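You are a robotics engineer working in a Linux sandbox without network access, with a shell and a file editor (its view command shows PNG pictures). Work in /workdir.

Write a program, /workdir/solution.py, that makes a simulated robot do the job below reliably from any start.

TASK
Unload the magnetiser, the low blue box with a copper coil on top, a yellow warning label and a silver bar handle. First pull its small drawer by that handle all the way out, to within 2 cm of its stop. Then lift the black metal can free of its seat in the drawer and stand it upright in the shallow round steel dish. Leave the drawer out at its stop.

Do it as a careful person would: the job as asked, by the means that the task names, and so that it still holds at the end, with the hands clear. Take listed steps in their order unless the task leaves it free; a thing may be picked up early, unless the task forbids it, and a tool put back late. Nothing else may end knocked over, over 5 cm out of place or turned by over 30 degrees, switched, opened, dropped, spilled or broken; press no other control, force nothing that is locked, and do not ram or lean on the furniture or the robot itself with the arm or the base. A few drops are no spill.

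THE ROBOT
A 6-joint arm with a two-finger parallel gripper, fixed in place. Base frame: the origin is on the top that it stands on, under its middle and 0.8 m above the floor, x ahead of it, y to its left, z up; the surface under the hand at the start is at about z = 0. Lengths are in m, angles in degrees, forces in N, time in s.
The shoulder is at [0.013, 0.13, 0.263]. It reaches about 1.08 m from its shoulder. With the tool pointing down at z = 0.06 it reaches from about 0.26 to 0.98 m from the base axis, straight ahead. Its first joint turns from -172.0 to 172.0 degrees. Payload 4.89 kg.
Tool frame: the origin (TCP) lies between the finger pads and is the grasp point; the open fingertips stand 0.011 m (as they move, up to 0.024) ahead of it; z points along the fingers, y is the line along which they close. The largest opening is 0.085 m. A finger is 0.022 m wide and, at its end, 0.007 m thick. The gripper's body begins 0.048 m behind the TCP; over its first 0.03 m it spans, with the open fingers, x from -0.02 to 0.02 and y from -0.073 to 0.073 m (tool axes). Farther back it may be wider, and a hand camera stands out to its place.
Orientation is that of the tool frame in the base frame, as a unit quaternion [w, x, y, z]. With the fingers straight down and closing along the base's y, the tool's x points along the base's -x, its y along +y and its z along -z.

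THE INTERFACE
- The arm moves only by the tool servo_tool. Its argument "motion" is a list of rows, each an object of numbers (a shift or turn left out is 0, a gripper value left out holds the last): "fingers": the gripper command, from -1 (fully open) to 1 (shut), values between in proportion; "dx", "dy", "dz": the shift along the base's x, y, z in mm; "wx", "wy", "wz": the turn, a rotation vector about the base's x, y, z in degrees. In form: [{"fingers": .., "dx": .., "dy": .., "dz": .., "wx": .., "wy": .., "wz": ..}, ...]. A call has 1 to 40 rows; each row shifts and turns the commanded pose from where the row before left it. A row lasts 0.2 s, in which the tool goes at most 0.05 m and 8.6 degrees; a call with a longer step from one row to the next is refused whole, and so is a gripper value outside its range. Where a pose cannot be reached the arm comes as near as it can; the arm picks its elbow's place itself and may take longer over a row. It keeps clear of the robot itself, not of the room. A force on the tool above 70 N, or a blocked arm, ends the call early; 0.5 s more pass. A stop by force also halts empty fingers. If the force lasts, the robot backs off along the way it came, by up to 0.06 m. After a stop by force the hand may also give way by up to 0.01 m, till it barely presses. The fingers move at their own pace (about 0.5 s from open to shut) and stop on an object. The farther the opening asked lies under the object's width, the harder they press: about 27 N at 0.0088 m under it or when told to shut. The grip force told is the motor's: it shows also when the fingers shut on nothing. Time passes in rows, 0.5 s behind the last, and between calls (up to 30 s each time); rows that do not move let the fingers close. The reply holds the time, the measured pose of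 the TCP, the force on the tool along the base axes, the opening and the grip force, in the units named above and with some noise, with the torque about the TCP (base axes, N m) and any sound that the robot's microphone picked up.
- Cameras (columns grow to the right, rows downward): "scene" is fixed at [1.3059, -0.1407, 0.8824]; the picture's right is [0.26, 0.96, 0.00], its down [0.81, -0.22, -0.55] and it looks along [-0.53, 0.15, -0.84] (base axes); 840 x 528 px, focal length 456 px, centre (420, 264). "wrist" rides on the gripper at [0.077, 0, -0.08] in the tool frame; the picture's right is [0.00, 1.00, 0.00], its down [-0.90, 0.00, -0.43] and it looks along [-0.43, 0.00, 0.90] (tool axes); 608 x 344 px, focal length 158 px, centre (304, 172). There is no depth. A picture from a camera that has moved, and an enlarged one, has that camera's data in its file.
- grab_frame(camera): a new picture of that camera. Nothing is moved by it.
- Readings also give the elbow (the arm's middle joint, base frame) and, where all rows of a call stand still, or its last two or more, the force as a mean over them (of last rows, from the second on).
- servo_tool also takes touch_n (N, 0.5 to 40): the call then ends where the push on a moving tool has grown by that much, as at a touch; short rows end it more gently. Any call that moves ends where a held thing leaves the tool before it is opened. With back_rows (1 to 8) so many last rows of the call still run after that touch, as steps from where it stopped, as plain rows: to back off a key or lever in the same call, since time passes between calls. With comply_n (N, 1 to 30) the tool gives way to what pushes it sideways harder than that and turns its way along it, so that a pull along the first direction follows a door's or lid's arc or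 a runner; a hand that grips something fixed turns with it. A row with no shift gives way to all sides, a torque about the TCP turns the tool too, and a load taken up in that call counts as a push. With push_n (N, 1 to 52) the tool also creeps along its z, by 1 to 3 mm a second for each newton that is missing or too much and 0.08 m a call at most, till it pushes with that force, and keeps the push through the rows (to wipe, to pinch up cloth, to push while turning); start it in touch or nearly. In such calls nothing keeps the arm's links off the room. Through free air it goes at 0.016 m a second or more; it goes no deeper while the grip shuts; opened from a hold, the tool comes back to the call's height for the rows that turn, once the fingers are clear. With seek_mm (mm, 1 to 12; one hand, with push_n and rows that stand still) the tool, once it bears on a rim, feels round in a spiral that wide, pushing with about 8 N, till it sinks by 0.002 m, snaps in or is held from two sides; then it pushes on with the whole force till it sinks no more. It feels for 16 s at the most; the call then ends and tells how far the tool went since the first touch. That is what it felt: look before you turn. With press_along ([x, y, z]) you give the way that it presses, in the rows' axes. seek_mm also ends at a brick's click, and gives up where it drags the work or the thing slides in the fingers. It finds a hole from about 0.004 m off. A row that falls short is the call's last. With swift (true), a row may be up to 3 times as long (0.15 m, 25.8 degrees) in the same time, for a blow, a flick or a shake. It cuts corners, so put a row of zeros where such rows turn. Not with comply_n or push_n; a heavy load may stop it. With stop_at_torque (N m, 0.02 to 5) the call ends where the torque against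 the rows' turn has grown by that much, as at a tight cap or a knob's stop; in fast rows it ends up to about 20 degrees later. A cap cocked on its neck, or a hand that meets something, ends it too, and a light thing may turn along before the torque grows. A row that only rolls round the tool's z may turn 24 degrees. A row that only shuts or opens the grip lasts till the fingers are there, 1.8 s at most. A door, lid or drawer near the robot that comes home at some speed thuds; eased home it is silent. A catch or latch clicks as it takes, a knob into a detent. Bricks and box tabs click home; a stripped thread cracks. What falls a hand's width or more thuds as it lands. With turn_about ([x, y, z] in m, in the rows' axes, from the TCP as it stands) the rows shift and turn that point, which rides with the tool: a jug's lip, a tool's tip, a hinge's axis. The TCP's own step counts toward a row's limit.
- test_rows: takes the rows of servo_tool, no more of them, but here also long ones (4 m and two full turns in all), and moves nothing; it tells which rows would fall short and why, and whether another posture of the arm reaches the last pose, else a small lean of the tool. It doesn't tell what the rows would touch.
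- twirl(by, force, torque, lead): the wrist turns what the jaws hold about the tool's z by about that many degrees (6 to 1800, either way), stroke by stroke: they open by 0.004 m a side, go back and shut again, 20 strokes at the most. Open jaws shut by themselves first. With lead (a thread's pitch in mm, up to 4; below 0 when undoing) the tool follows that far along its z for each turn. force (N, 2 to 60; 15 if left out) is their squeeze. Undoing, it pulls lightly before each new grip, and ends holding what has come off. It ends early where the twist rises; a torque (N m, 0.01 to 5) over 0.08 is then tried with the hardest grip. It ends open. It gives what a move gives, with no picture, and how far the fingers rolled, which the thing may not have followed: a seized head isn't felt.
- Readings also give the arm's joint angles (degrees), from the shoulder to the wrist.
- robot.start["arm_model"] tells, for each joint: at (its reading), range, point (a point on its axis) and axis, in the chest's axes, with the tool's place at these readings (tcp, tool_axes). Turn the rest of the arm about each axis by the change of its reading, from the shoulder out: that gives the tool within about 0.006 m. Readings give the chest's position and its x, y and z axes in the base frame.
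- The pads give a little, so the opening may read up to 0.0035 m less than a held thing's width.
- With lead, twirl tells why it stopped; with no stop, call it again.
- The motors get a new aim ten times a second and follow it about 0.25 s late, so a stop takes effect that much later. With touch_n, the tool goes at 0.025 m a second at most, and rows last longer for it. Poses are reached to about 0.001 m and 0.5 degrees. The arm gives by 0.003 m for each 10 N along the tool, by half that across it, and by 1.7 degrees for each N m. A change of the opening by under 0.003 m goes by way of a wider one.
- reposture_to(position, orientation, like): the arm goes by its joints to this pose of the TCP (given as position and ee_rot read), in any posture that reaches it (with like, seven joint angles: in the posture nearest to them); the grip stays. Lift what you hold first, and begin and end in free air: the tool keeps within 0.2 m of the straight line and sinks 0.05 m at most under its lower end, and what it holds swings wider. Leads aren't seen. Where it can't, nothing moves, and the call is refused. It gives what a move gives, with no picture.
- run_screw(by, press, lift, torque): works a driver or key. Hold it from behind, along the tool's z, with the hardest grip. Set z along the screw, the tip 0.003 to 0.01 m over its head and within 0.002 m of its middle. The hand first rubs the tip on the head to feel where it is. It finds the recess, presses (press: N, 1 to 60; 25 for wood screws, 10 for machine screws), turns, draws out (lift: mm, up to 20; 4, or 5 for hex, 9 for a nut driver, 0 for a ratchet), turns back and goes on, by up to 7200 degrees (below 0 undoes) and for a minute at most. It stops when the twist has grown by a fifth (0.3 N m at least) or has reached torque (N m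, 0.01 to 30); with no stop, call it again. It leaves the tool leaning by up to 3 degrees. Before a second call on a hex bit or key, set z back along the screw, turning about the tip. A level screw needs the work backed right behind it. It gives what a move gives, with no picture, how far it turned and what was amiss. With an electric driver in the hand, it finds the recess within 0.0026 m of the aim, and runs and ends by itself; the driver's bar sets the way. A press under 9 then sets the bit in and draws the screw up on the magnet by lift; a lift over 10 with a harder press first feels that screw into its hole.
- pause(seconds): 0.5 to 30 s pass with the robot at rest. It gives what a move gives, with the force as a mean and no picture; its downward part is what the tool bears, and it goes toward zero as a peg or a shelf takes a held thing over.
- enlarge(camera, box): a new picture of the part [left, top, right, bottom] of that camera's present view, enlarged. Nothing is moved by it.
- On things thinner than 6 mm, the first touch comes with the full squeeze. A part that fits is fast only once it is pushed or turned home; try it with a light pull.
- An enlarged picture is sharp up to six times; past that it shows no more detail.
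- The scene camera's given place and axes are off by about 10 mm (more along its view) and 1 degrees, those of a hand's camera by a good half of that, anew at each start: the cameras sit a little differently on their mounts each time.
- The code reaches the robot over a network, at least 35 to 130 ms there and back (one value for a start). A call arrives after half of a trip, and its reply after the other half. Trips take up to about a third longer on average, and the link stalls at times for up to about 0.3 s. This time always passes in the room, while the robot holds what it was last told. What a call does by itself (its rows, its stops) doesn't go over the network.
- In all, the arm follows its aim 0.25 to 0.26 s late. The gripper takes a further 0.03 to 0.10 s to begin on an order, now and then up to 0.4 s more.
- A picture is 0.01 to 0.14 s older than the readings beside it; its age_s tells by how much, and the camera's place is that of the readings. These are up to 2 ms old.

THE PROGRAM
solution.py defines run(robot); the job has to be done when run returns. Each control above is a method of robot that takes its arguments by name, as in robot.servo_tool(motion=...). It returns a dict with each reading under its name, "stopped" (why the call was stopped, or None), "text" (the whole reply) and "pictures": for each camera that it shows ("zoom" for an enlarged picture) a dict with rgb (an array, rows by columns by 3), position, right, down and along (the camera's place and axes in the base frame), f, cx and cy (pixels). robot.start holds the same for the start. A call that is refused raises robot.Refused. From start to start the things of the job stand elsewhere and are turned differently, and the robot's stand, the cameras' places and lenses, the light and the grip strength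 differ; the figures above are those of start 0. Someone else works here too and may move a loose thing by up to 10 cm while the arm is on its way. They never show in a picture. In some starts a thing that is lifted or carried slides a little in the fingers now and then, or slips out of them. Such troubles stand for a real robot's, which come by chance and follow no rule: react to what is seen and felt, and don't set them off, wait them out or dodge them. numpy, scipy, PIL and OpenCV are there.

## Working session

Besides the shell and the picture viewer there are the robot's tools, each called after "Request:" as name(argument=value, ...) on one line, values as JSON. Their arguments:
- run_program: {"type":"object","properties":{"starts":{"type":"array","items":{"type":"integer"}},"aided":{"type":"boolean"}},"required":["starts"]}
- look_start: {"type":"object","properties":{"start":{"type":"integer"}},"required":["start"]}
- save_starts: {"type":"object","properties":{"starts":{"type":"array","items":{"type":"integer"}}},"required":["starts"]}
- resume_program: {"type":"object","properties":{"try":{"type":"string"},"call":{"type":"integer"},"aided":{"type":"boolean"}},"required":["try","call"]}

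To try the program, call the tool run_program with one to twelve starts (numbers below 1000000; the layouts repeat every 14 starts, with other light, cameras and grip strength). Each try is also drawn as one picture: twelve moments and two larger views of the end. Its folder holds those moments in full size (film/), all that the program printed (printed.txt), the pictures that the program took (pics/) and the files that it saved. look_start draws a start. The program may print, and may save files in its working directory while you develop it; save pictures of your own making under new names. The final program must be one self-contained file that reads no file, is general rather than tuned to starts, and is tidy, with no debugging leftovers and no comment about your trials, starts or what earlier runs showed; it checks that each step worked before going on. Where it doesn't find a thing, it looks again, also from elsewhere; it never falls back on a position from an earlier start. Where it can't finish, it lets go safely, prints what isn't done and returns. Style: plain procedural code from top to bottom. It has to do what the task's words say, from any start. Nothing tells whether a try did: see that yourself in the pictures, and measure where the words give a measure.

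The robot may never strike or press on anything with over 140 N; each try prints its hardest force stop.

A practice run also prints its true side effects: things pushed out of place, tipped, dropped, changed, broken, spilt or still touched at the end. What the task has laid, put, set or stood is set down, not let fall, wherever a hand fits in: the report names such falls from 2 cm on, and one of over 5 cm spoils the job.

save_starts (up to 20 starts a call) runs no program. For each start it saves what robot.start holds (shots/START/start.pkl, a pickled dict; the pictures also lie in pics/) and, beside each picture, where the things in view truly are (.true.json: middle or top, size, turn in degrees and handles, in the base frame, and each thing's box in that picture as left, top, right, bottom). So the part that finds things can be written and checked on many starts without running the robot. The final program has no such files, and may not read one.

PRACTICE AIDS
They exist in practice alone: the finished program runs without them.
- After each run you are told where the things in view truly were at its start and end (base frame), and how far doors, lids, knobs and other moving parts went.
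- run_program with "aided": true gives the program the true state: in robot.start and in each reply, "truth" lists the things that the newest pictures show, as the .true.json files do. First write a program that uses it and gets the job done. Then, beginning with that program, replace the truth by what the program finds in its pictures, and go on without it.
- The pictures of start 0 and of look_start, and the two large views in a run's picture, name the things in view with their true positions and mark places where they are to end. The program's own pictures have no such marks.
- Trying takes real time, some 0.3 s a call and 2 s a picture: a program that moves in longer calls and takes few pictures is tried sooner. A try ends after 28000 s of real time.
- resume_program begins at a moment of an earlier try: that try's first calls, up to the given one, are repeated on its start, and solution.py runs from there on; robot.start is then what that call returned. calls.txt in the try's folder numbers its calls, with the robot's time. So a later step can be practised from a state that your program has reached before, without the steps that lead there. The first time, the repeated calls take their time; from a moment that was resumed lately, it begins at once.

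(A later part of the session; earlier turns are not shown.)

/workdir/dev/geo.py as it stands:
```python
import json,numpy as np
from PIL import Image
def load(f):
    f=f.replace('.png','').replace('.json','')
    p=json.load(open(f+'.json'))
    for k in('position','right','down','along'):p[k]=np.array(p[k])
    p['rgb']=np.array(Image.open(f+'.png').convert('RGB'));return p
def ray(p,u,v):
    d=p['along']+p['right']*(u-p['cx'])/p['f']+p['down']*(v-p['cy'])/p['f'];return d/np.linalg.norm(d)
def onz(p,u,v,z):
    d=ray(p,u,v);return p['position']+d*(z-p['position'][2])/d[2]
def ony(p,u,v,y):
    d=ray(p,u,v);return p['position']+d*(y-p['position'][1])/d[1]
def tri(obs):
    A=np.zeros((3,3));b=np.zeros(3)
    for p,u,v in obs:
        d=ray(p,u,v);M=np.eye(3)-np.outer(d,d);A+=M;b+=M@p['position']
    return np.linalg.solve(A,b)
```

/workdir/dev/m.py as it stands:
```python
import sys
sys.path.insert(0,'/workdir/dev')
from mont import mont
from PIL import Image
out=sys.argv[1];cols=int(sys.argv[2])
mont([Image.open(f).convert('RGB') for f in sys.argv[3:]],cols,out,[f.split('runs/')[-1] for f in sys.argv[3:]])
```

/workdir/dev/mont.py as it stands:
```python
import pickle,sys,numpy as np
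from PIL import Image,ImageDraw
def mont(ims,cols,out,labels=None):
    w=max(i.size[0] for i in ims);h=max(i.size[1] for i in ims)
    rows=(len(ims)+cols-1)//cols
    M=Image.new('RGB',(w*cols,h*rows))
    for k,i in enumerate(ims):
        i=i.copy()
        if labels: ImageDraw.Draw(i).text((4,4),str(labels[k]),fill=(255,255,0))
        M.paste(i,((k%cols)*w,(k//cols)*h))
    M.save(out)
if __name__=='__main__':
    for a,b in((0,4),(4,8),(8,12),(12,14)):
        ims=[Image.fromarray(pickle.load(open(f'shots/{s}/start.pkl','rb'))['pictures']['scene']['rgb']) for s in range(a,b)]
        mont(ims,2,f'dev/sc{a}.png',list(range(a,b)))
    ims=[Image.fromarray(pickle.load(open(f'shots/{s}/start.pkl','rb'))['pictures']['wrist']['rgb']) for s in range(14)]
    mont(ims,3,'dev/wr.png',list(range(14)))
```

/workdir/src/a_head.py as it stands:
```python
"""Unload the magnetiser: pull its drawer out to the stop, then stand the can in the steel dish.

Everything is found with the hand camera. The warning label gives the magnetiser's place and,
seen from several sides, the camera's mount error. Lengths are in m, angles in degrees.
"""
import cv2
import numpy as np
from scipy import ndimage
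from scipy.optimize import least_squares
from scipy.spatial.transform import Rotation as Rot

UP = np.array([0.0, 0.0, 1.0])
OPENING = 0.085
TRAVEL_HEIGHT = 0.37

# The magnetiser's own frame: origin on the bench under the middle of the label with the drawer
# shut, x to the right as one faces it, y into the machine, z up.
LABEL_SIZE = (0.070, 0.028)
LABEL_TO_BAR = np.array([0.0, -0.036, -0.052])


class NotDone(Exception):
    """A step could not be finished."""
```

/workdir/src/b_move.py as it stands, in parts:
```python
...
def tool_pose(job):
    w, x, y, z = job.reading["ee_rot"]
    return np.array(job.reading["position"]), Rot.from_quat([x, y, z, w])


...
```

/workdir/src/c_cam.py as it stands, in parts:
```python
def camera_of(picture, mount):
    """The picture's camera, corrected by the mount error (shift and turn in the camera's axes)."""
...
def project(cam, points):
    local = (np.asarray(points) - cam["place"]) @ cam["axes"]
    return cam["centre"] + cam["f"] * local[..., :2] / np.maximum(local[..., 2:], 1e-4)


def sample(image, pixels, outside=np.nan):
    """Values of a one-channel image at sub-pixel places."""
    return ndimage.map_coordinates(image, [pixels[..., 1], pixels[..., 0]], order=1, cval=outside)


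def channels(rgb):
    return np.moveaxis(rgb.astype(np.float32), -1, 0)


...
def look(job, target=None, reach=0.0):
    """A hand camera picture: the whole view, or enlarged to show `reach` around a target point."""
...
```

View /workdir/dev/a.png

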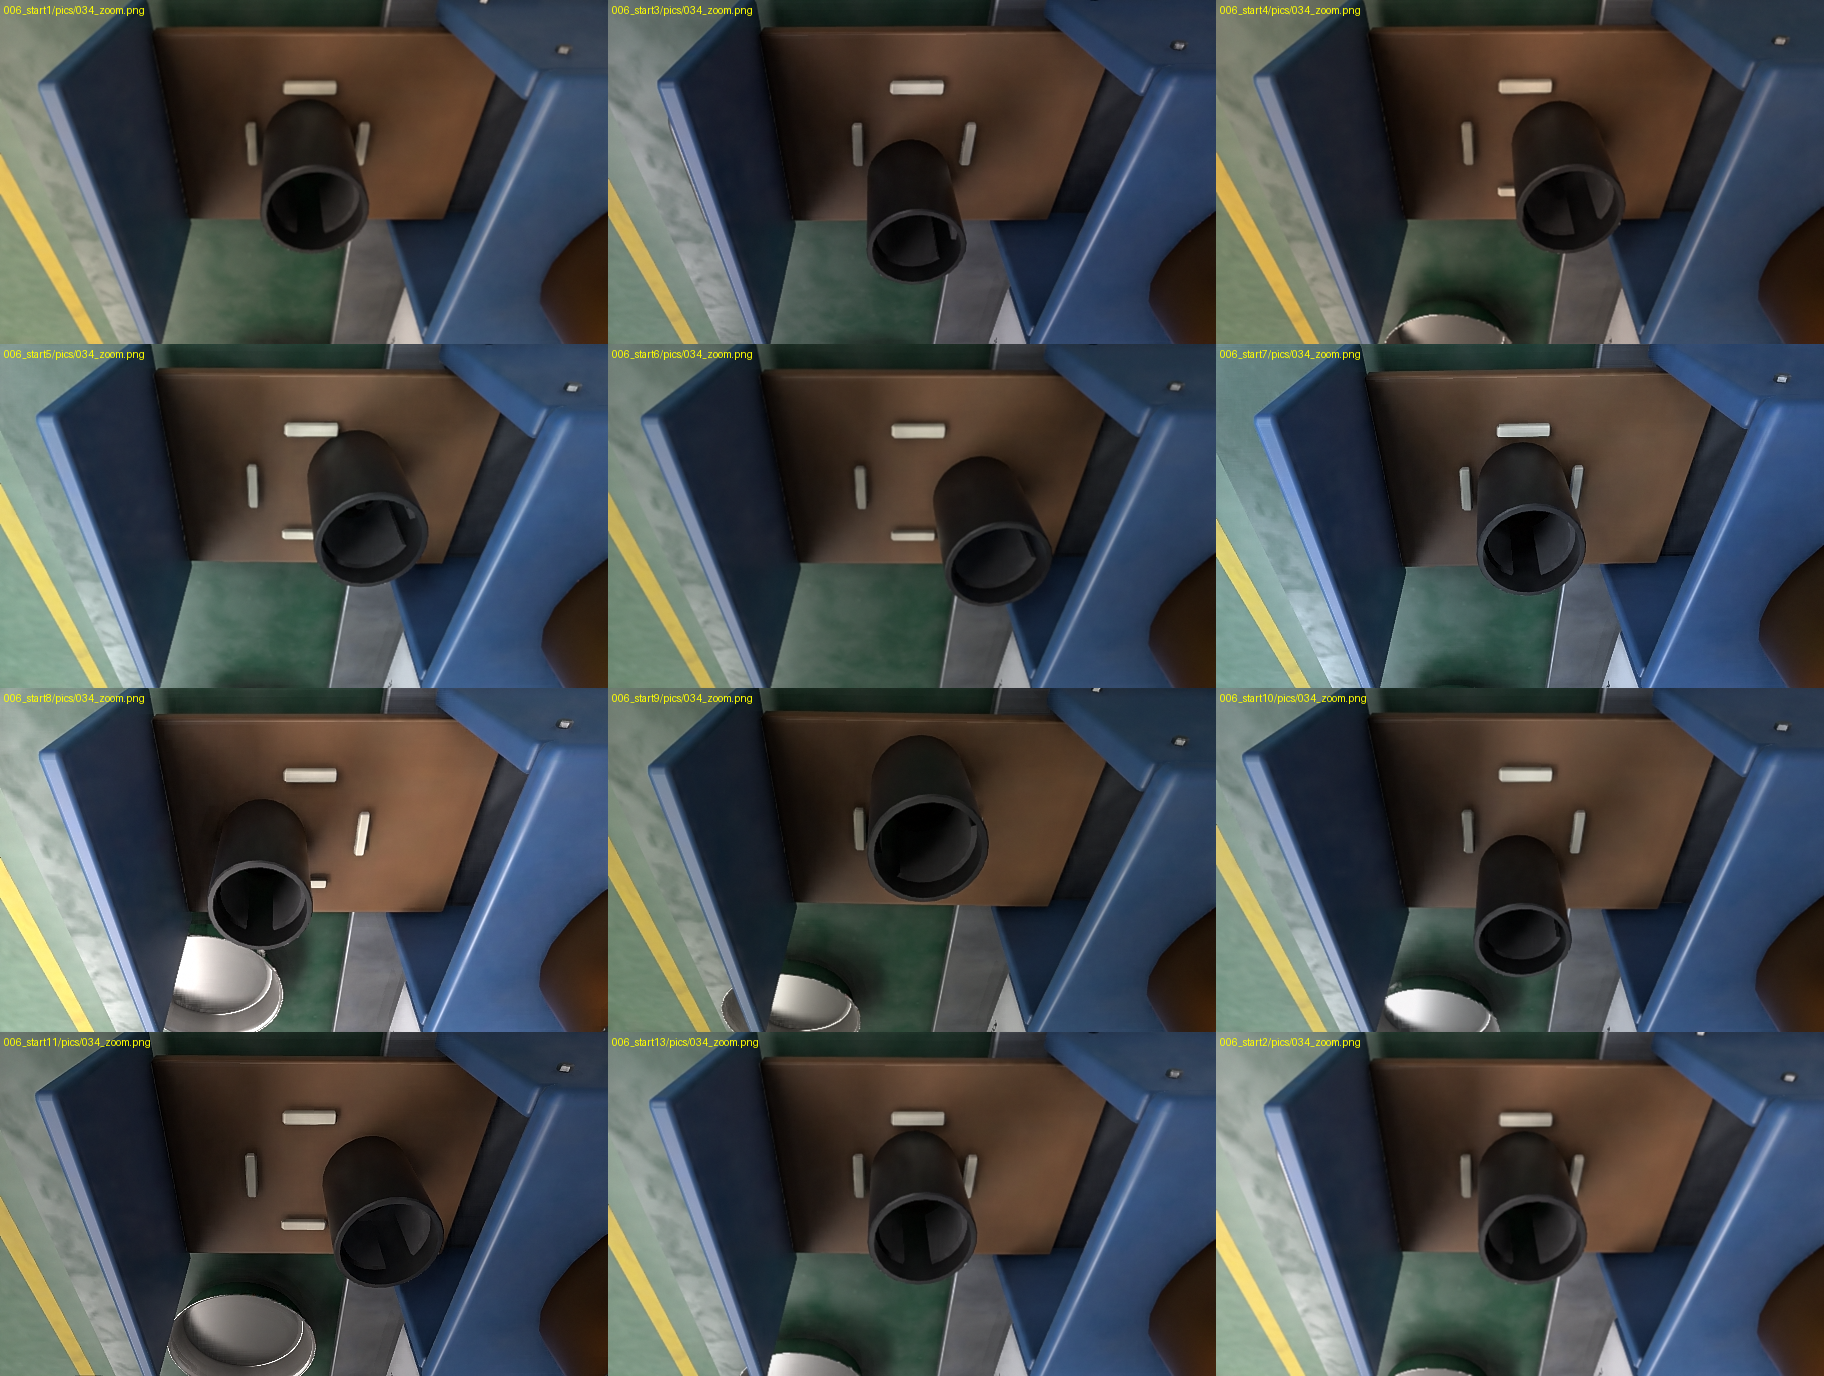

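```bash
cd /workdir; python3 dev/m.py dev/a.png 3 $(for s in 1 6 8 ; do ls runs/006_start$s/pics/*wrist.png | tail -1; done; for s in 1 6 8 7 9 11; do ls runs/006_start$s/pics/*zoom.png | tail -1; done; ls runs/005_start0/pics/*wrist.png | tail -6)
```

```text
(no output)
```

View /workdir/dev/a.png

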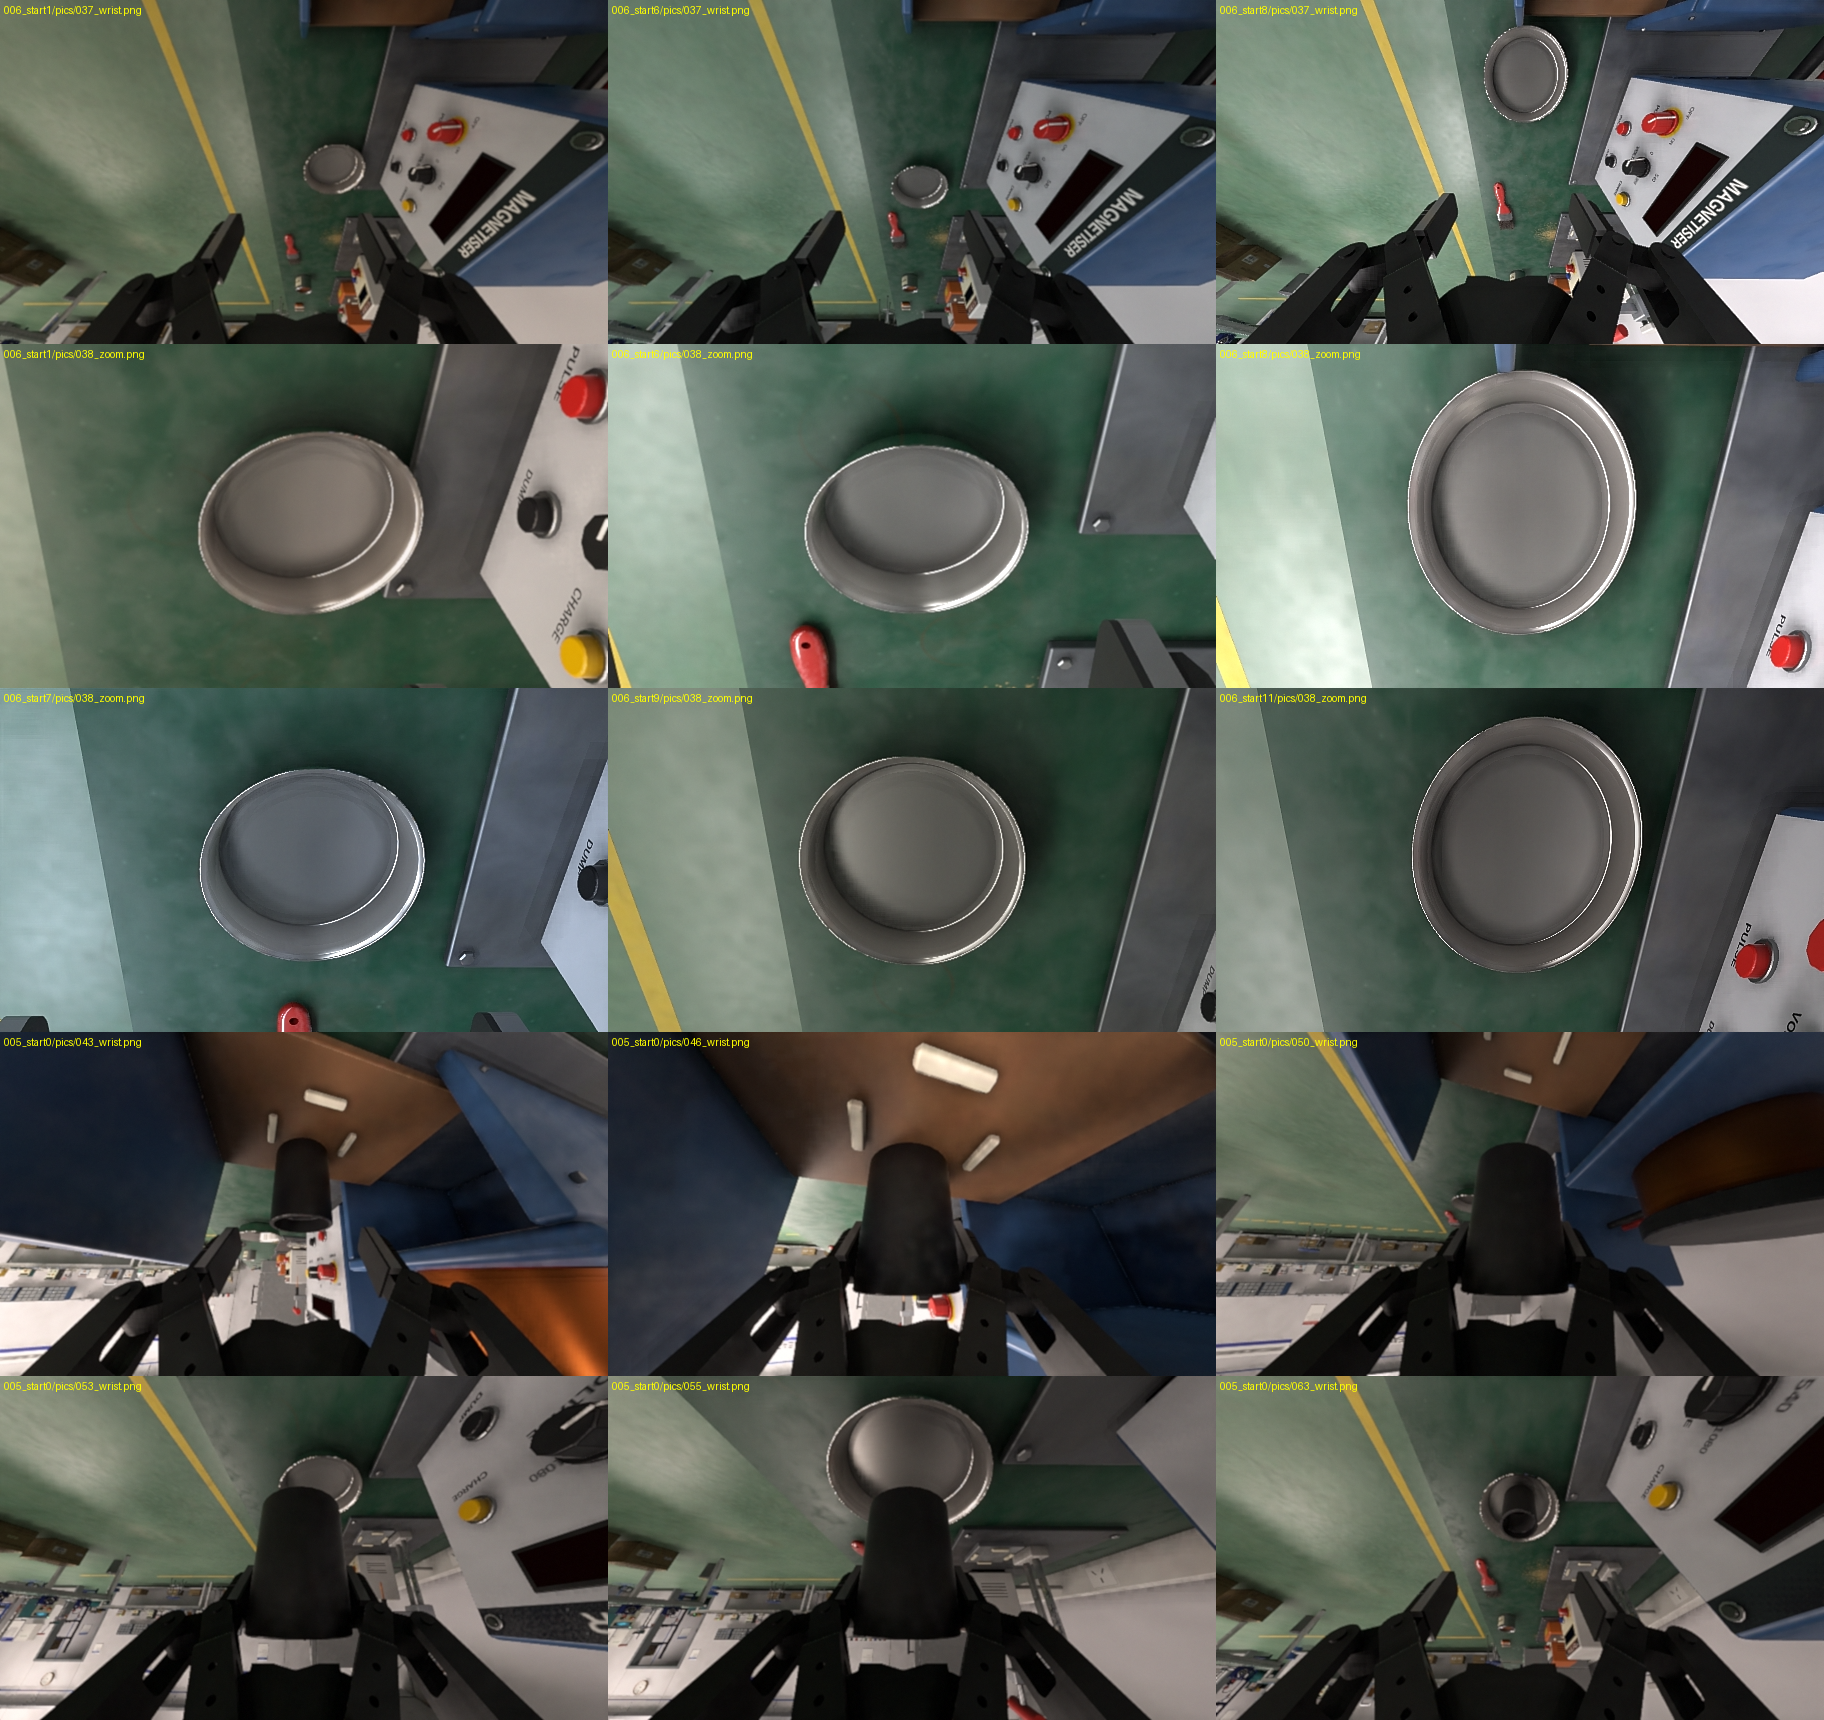

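```bash
cd /workdir; cat > src/d_find.py <<'E'
# ---------------------------------------------------------------- finding the can and the dish

def view(job, target=None, reach=0.0, held=None):
    """A corrected camera with maps of how far each pixel is from black and how green it is."""
    cam = camera_of(look(job, target, reach), job.mount)
    position, rotation = tool_pose(job)
    hidden = np.zeros(cam["rgb"].shape[:2], np.uint8)
    parts = [box_corners(box) for box in finger_boxes(job.reading["grip_width"])]
    for part in parts + ([] if held is None else [held]):
        pixels = np.clip(project(cam, position + rotation.apply(part)), -3e4, 3e4).astype(np.int32)
        cv2.fillConvexPoly(hidden, cv2.convexHull(pixels), 1)
    return with_maps(cam, hidden > 0)


def with_maps(cam, hidden):
    smooth = channels(cv2.GaussianBlur(cam["rgb"].astype(np.float32), (0, 0), 0.8))
    high, low = smooth.max(axis=0), smooth.min(axis=0)
    cam["light"] = np.where(hidden, np.nan, np.log(high + 2.0 * (high - low) + 10.0))
    cam["green"] = np.where(hidden, np.nan, (smooth[1] - (smooth[0] + smooth[2]) / 2) / (smooth[1] + 15.0))
    return cam


def spots_in_view(cam, height, spacing):
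    """A grid of points at a height, as far as the camera sees them and the arm might reach them."""
    x, y = np.meshgrid(np.arange(-1.3, 1.3, spacing), np.arange(-1.3, 1.3, spacing))
    spots = np.column_stack([x.ravel(), y.ravel(), np.full(x.size, height)])
    near = (np.hypot(x, y).ravel() < 1.3) & (np.linalg.norm(spots - cam["place"], axis=1) < 0.7)
    return spots[near & np.isfinite(sample(cam["light"], project(cam, spots)))]


def outline_mean(values, pixels):
    """Mean along outlines, weighted by their length in the picture; hidden stretches count as 0."""
    weights = np.linalg.norm(np.gradient(pixels, axis=-2), axis=-1) + 1e-9
    axes = tuple(range(1, values.ndim))
    return (np.nan_to_num(values) * weights).sum(axis=axes) / weights.sum(axis=axes)


def can_outline(cam, middles, axes, grow):
    """Pixels along the two ends and the two sides of the silhouette of cans enlarged by `grow`."""
    radius, half = CAN_RADIUS + grow, CAN_HEIGHT / 2 + grow
    to_camera = cam["place"] - middles
    above = (to_camera * axes).sum(axis=1, keepdims=True)
    aside = np.linalg.norm(to_camera - above * axes, axis=1, keepdims=True) + 1e-9
    front = (to_camera - above * axes) / aside
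    side = np.cross(axes, front)
    tangent = np.arccos(np.minimum(CAN_RADIUS / aside, 1.0))
    t = np.linspace(-1, 1, 14)[None]
    ends = [np.where(end * above > CAN_HEIGHT / 2, np.pi + t * (np.pi - tangent), t * tangent) for end in (-1, 1)]
    angle = np.stack(ends + [tangent + 0 * t, -tangent + 0 * t], axis=1)[..., None]
    level = np.stack([0 * t - 1, 0 * t + 1, t, t], axis=1)[..., None]
    middles, axes, front, side = (v[:, None, None] for v in (middles, axes, front, side))
    return project(cam, middles + half * level * axes + radius * (np.cos(angle) * front + np.sin(angle) * side))


def can_axes(cans):
    """Cans are rows of x, y, z of the middle, heading and tilt of the axis."""
    heading, tilt = np.radians(cans[:, 3]), np.radians(cans[:, 4])
    return np.column_stack([np.sin(tilt) * np.cos(heading), np.sin(tilt) * np.sin(heading), np.cos(tilt)])


def can_score(cams, cans, gap):
    """Near 1 where the pictures are black just inside a can's outline and lighter just outside."""
    total = 0.0
    for cam in cams:
        inner, outer = (can_outline(cam, cans[:, :3], can_axes(cans), grow) for grow in (-gap, gap))
        inside, outside = sample(cam["light"], inner), sample(cam["light"], outer)
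        black = np.clip((np.log(110.0) - inside) / 0.4, 0, 1)
        total = total + outline_mean(np.tanh((outside - inside) / 0.5) * black, inner)
    return total / len(cams)


def dish_score(cams, dishes, gap):
    """Near 1 where the pictures are grey just inside a dish's rim and green just outside."""
    angle = np.linspace(0, 2 * np.pi, 72, endpoint=False)
    ring = np.column_stack([np.cos(angle), np.sin(angle), 0 * angle])
    total = 0.0
    for cam in cams:
        inner, outer = (project(cam, dishes[:, None] + (DISH_RADIUS + grow) * ring) for grow in (-gap, gap))
        inside, outside = sample(cam["green"], inner), sample(cam["green"], outer)
        grey = np.clip((0.12 - np.abs(inside)) / 0.06, 0, 1)
        total = total + outline_mean(np.tanh((outside - inside) / 0.08) * grey, inner)
    return total / len(cams)


def best_fit(score, cams, guesses, steps):
    """The best of the guesses, refined on ever finer grids (a step of 0 keeps a value), and its score."""
    if len(guesses) == 0:
        return None, 0.0
    grid = np.stack(np.meshgrid(*[np.arange(-2, 3) * s if s else [0.0] for s in steps]), -1).reshape(-1, len(steps))
    best = guesses[np.argmax(score(cams, guesses, 0.007))]
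    for scale, gap in ((1.0, 0.005), (0.5, 0.003), (0.25, 0.002), (0.125, 0.0015)):
        tries = best + grid * scale
        best = tries[np.argmax(score(cams, tries, gap))]
    return best, score(cams, best[None], 0.003)[0]
E
cat > dev/t_find.py <<'E'
import sys,glob,json,time;sys.path.insert(0,'dev')
exec(open('src/a_head.py').read()+open('src/c_cam.py').read()+open('src/d_find.py').read())
CAN_RADIUS=0.0302;CAN_HEIGHT=0.085;DISH_RADIUS=0.0742
from geo import load
np.set_printoptions(precision=1,suppress=True,linewidth=150)
for s in [1,2,3,4,5,6,7,8,9,10,11,13]:
    run=f'runs/006_start{s}';L=json.load(open(run+'/log.json'));m=np.array(L['mount'])
    fs=sorted(glob.glob(run+'/pics/*.png'))[-5:]
    cams=[with_maps(camera_of(load(f),m),np.zeros((344,608),bool)) for f in fs]
    C=np.array([c for n,c in L['can'] if 'can' in n][0]);D=np.array([c for n,c in L['dish'] if 'dish' in n][0])
    out=f'{s} ';t=time.time()
    for cs in([cams[1]],[cams[2]],cams[1:3]):
        sp=spots_in_view(cs[0],0.0725,0.008);g=np.c_[sp,np.zeros((len(sp),2))]
        b,sc=best_fit(can_score,cs,g,(0.004,0.004,0,0,0));out+=f'{(b[:2]-C[:2])*1000} {sc:.2f} '
        far=g[np.linalg.norm(g[:,:2]-b[:2],axis=1)>0.04];out+=f"({best_fit(can_score,cs,far,(0.004,0.004,0,0,0))[1]:.2f}) "
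    out+=' | '
    for cs in([cams[0]],[cams[3]],[cams[4]]):
        g=spots_in_view(cs[0],0.042,0.008)
        b,sc=best_fit(dish_score,cs,g,(0.004,0.004,0));out+=f'{(b[:2]-D[:2])*1000} {sc:.2f} '
        far=g[np.linalg.norm(g[:,:2]-b[:2],axis=1)>0.04];out+=f"({best_fit(dish_score,cs,far,(0.004,0.004,0))[1]:.2f}) "
    print(out,round(time.time()-t,1))
E
python3 dev/t_find.py
```

```text
1 [-3. -3.] 0.56 (0.16) [-2.5 -1.5] 0.70 (0.34) [-2.5 -2. ] 0.63 (0.15)  | [-4.  0.] 0.49 (0.27) [-5.  -3.5] 0.56 (0.17) [-2.  -1.5] 0.76 (0.16)  1.9
2 [0. 1.] 0.66 (0.22) [-1.  0.] 0.78 (0.35) [-0.5  0. ] 0.70 (0.14)  | [-3.5  4.5] 0.60 (0.30) [-1.5  4. ] 0.72 (0.20) [0.  0.5] 0.95 (0.20)  1.2
3 [-1.5  0.5] 0.81 (0.33) [-1.  0.] 0.91 (0.36) [-1.  0.] 0.86 (0.23)  | [-3.5  3.5] 0.65 (0.27) [-2.5  1.5] 0.67 (0.18) [-0.5  0.5] 0.96 (0.19)  1.5
4 [0. 0.] 0.65 (0.27) [0.5 0. ] 0.80 (0.28) [ 0.  -0.5] 0.72 (0.20)  | [-2.   3.5] 0.63 (0.26) [-1.  2.] 0.78 (0.17) [0.5 0. ] 0.97 (0.13)  1.7
5 [0. 2.] 0.77 (0.20) [-1.5  1. ] 0.86 (0.35) [-1.5  1. ] 0.80 (0.17)  | [-1.   2.5] 0.58 (0.25) [-1.  4.] 0.69 (0.13) [-0.5  1. ] 0.94 (0.19)  1.4
6 [17.5 17. ] 0.70 (0.22) [-1.   1.5] 0.85 (0.22) [-1.   1.5] 0.74 (0.18)  | [-2.5  4.5] 0.57 (0.26) [-2.  4.] 0.67 (0.17) [-0.5  1.5] 0.96 (0.18)  1.4
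7 [-0.5  2.5] 0.61 (0.23) [-1.   1.5] 0.73 (0.34) [-0.5  2.5] 0.67 (0.16)  | [-2.   4.5] 0.65 (0.28) [-2.  3.] 0.79 (0.21) [0. 1.] 0.97 (0.19)  1.8
8 [13. -6.] 0.43 (0.21) [-0.5 -0.5] 0.57 (0.41) [1.5 1.5] 0.49 (0.30)  | [-2.  4.] 0.49 (0.24) [-0.5  2. ] 0.83 (0.17) [1.  0.5] 0.90 (0.13)  1.3
9 [-1.5  0. ] 0.90 (0.29) [-1.5 -1. ] 0.89 (0.28) [-1.  -0.5] 0.89 (0.22)  | [-2.  4.] 0.50 (0.29) [-2.  3.] 0.75 (0.19) [-1.  1.] 0.91 (0.12)  1.3
10 [-2.5  0. ] 0.78 (0.22) [-3.5  0. ] 0.87 (0.25) [-3.   0.5] 0.84 (0.22)  | [-4.   4.5] 0.52 (0.28) [-3.   2.5] 0.78 (0.15) [-1.5  0.5] 0.93 (0.12)  1.5
11 [-2.  0.] 0.75 (0.35) [-2.5  1.5] 0.79 (0.27) [-2.  0.] 0.77 (0.25)  | [-3.5  4. ] 0.62 (0.25) [-2.5  1.5] 0.91 (0.17) [-1.5  0.5] 0.96 (0.12)  1.2
13 [0.5 1.5] 0.75 (0.20) [-1.  0.] 0.79 (0.36) [0.  0.5] 0.74 (0.21)  | [-2.  4.] 0.50 (0.31) [-1.5  3. ] 0.73 (0.20) [0.5 0.5] 0.93 (0.12)  1.5
```

```bash
cd /workdir; cat > dev/t_show.py <<'E'
import sys,glob,json,time;sys.path.insert(0,'dev')
exec(open('src/a_head.py').read()+open('src/c_cam.py').read()+open('src/d_find.py').read())
CAN_RADIUS=0.0302;CAN_HEIGHT=0.085;DISH_RADIUS=0.0742
from geo import load
from PIL import Image
from mont import mont
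ims=[]
for s in [6,8,1]:
    run=f'runs/006_start{s}';L=json.load(open(run+'/log.json'));m=np.array(L['mount'])
    f=sorted(glob.glob(run+'/pics/*.png'))[-4]
    cam=with_maps(camera_of(load(f),m),np.zeros((344,608),bool))
    C=np.array([c for n,c in L['can'] if 'can' in n][0]);can=np.r_[C,0,0][None]
    print(s,[round(can_score([cam],can,g)[0],2) for g in(0.007,0.005,0.003,0.0015)])
    im=cam['rgb'].copy()
    for p in can_outline(cam,can[:,:3],can_axes(can),0).reshape(-1,2):cv2.circle(im,tuple(p.round().astype(int)),1,(255,0,255),-1)
    ims+=[Image.fromarray(im),Image.fromarray(cv2.applyColorMap(np.clip(np.exp(cam['light'])*1.28,0,255).astype('u1'),cv2.COLORMAP_JET)[...,::-1].copy())]
mont(ims,2,'dev/a.png')
E
python3 dev/t_show.py
```

```text
6 [np.float64(0.49), np.float64(0.64), np.float64(0.62), np.float64(0.57)]
8 [np.float64(0.62), np.float64(0.53), np.float64(0.42), np.float64(0.26)]
1 [np.float64(0.71), np.float64(0.66), np.float64(0.57), np.float64(0.19)]
```

View /workdir/dev/a.png

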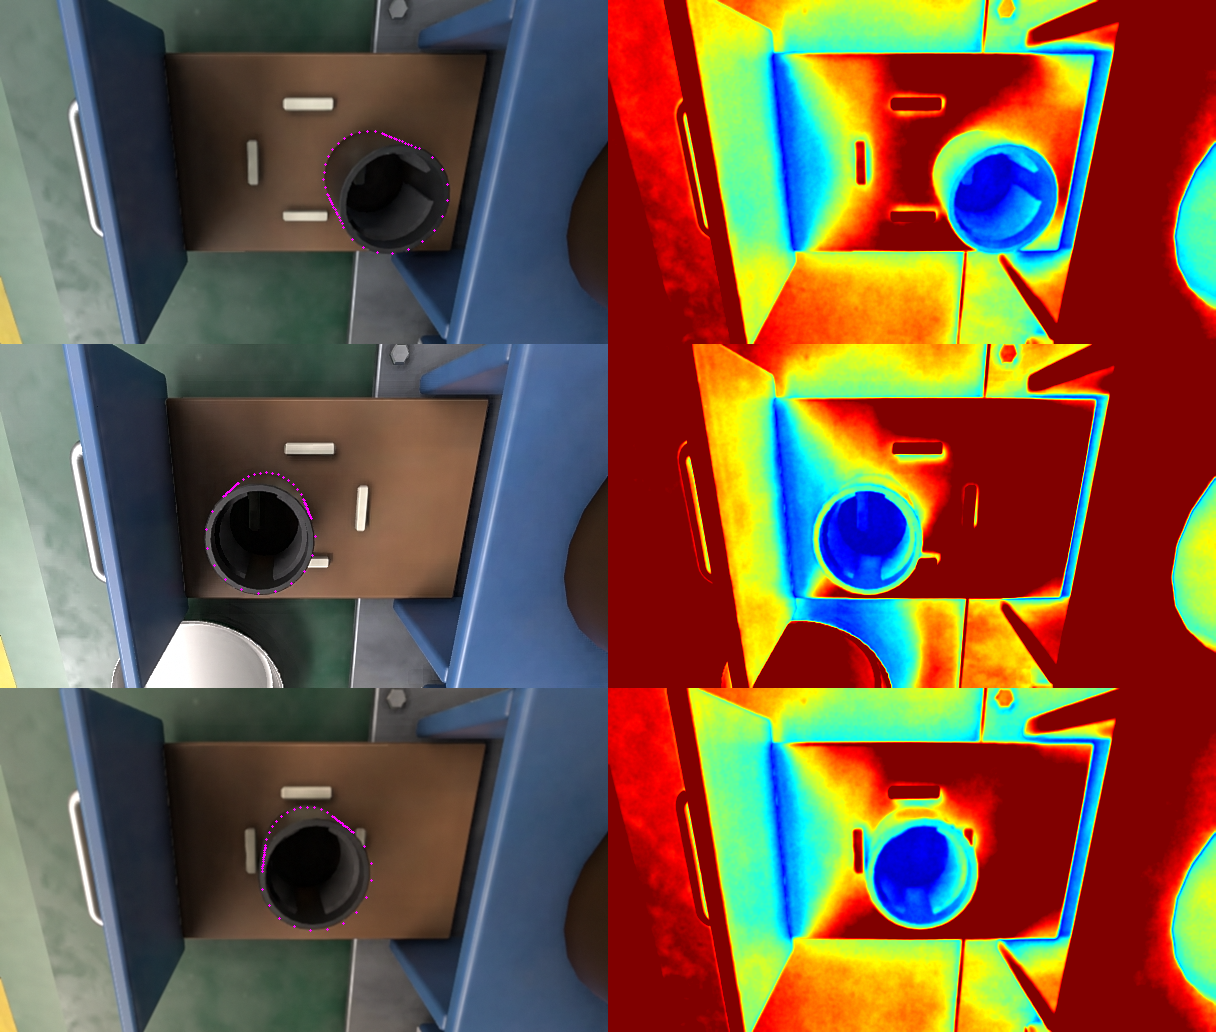

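```bash
cd /workdir; python3 - <<'E'
s=open('src/d_find.py').read()
s=s.replace('''    high, low = smooth.max(axis=0), smooth.min(axis=0)
    cam["light"] = np.where(hidden, np.nan, np.log(high + 2.0 * (high - low) + 10.0))
    cam["green"] = np.where(hidden, np.nan, (smooth[1] - (smooth[0] + smooth[2]) / 2) / (smooth[1] + 15.0))
''','''    r, g, b = np.log(np.where(hidden, np.nan, smooth) + 12.0)
    cam.update(light=np.maximum(np.maximum(r, g), b), green=g - (r + b) / 2, warm=r - b)
''')
s=s.replace('''        inside, outside = sample(cam["light"], inner), sample(cam["light"], outer)
        black = np.clip((np.log(110.0) - inside) / 0.4, 0, 1)
        total = total + outline_mean(np.tanh((outside - inside) / 0.5) * black, inner)
''','''        light, green, warm = (sample(cam[name], inner) for name in ("light", "green", "warm"))
        lighter = sample(cam["light"], outer) - light
        tint = np.hypot(sample(cam["green"], outer), sample(cam["warm"], outer)) - np.hypot(green, warm)
        black = np.clip((np.log(115.0) - light) / 0.4, 0, 1) * np.clip((0.4 - np.hypot(green, warm)) / 0.2, 0, 1)
        total = total + outline_mean(np.tanh(lighter / 0.7 + tint / 0.25) * black, inner)
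''')
open('src/d_find.py','w').write(s)
E
python3 dev/t_find.py
```

```text
1 [-0.5 -0.5] 0.71 (0.21) [ 0. -2.] 0.57 (0.23) [-0.5 -0.5] 0.65 (0.24)  | [-3.5  0. ] 0.51 (0.27) [-4.5 -3.5] 0.59 (0.17) [-2.  -1.5] 0.77 (0.16)  2.2
2 [1. 0.] 0.71 (0.29) [1. 0.] 0.73 (0.31) [ 0.5 -0.5] 0.70 (0.26)  | [-3.5  4.5] 0.63 (0.29) [-1.5  4. ] 0.75 (0.21) [0.  0.5] 0.96 (0.19)  1.6
3 [-1.  0.] 0.73 (0.34) [0.  0.5] 0.74 (0.35) [0.5 0.5] 0.74 (0.23)  | [-3.5  3. ] 0.68 (0.29) [-2.5  1.5] 0.69 (0.19) [-0.5  0.5] 0.97 (0.19)  1.6
4 [1.5 0. ] 0.74 (0.20) [ 0.5 -0.5] 0.49 (0.39) [ 0.5 -0.5] 0.61 (0.24)  | [-1.5  3.5] 0.65 (0.27) [0.  2.5] 0.80 (0.17) [0.5 0. ] 0.98 (0.13)  2.1
5 [-1.5  0.5] 0.82 (0.30) [-1.   1.5] 0.80 (0.33) [-1.  1.] 0.82 (0.21)  | [-0.5  2.5] 0.61 (0.27) [-1.  4.] 0.73 (0.14) [0.  0.5] 0.97 (0.20)  1.6
6 [1.5 2.5] 0.70 (0.33) [1.5 1.5] 0.68 (0.23) [1. 2.] 0.68 (0.21)  | [-2.5  4. ] 0.60 (0.27) [-1.5  4. ] 0.71 (0.19) [-0.5  1.5] 0.97 (0.19)  1.5
7 [0.5 3. ] 0.71 (0.21) [-0.5  0. ] 0.70 (0.31) [0.  2.5] 0.70 (0.16)  | [-1.5  4.5] 0.69 (0.30) [-2.  3.] 0.83 (0.22) [0. 1.] 0.98 (0.19)  2.0
8 [1.5 1.5] 0.59 (0.32) [ 0.  -0.5] 0.48 (0.38) [1.5 1.5] 0.53 (0.30)  | [-2.  4.] 0.51 (0.25) [-0.5  2. ] 0.85 (0.18) [1.  0.5] 0.92 (0.13)  1.4
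9 [-1.  -0.5] 0.95 (0.34) [-1.  -0.5] 0.82 (0.31) [-1.  -0.5] 0.89 (0.24)  | [-2.   3.5] 0.53 (0.28) [-1.5  3. ] 0.78 (0.18) [-1.   0.5] 0.93 (0.12)  1.9
10 [-2.5  0. ] 0.74 (0.17) [-2.  1.] 0.70 (0.29) [-2.  0.] 0.72 (0.23)  | [-3.5  4.5] 0.55 (0.27) [-3.   2.5] 0.82 (0.16) [-1.5  0.5] 0.95 (0.13)  1.7
11 [-1.   1.5] 0.72 (0.20) [-1.  2.] 0.56 (0.25) [-1.5  1.5] 0.62 (0.20)  | [-3.5  4. ] 0.65 (0.28) [-2.5  1.5] 0.93 (0.17) [-1.5  0.5] 0.98 (0.12)  1.8
13 [1.  1.5] 0.82 (0.17) [ 1. -1.] 0.70 (0.31) [1. 1.] 0.76 (0.20)  | [-2.  4.] 0.53 (0.32) [-1.5  3. ] 0.75 (0.20) [0.5 0.5] 0.95 (0.13)  1.6
```

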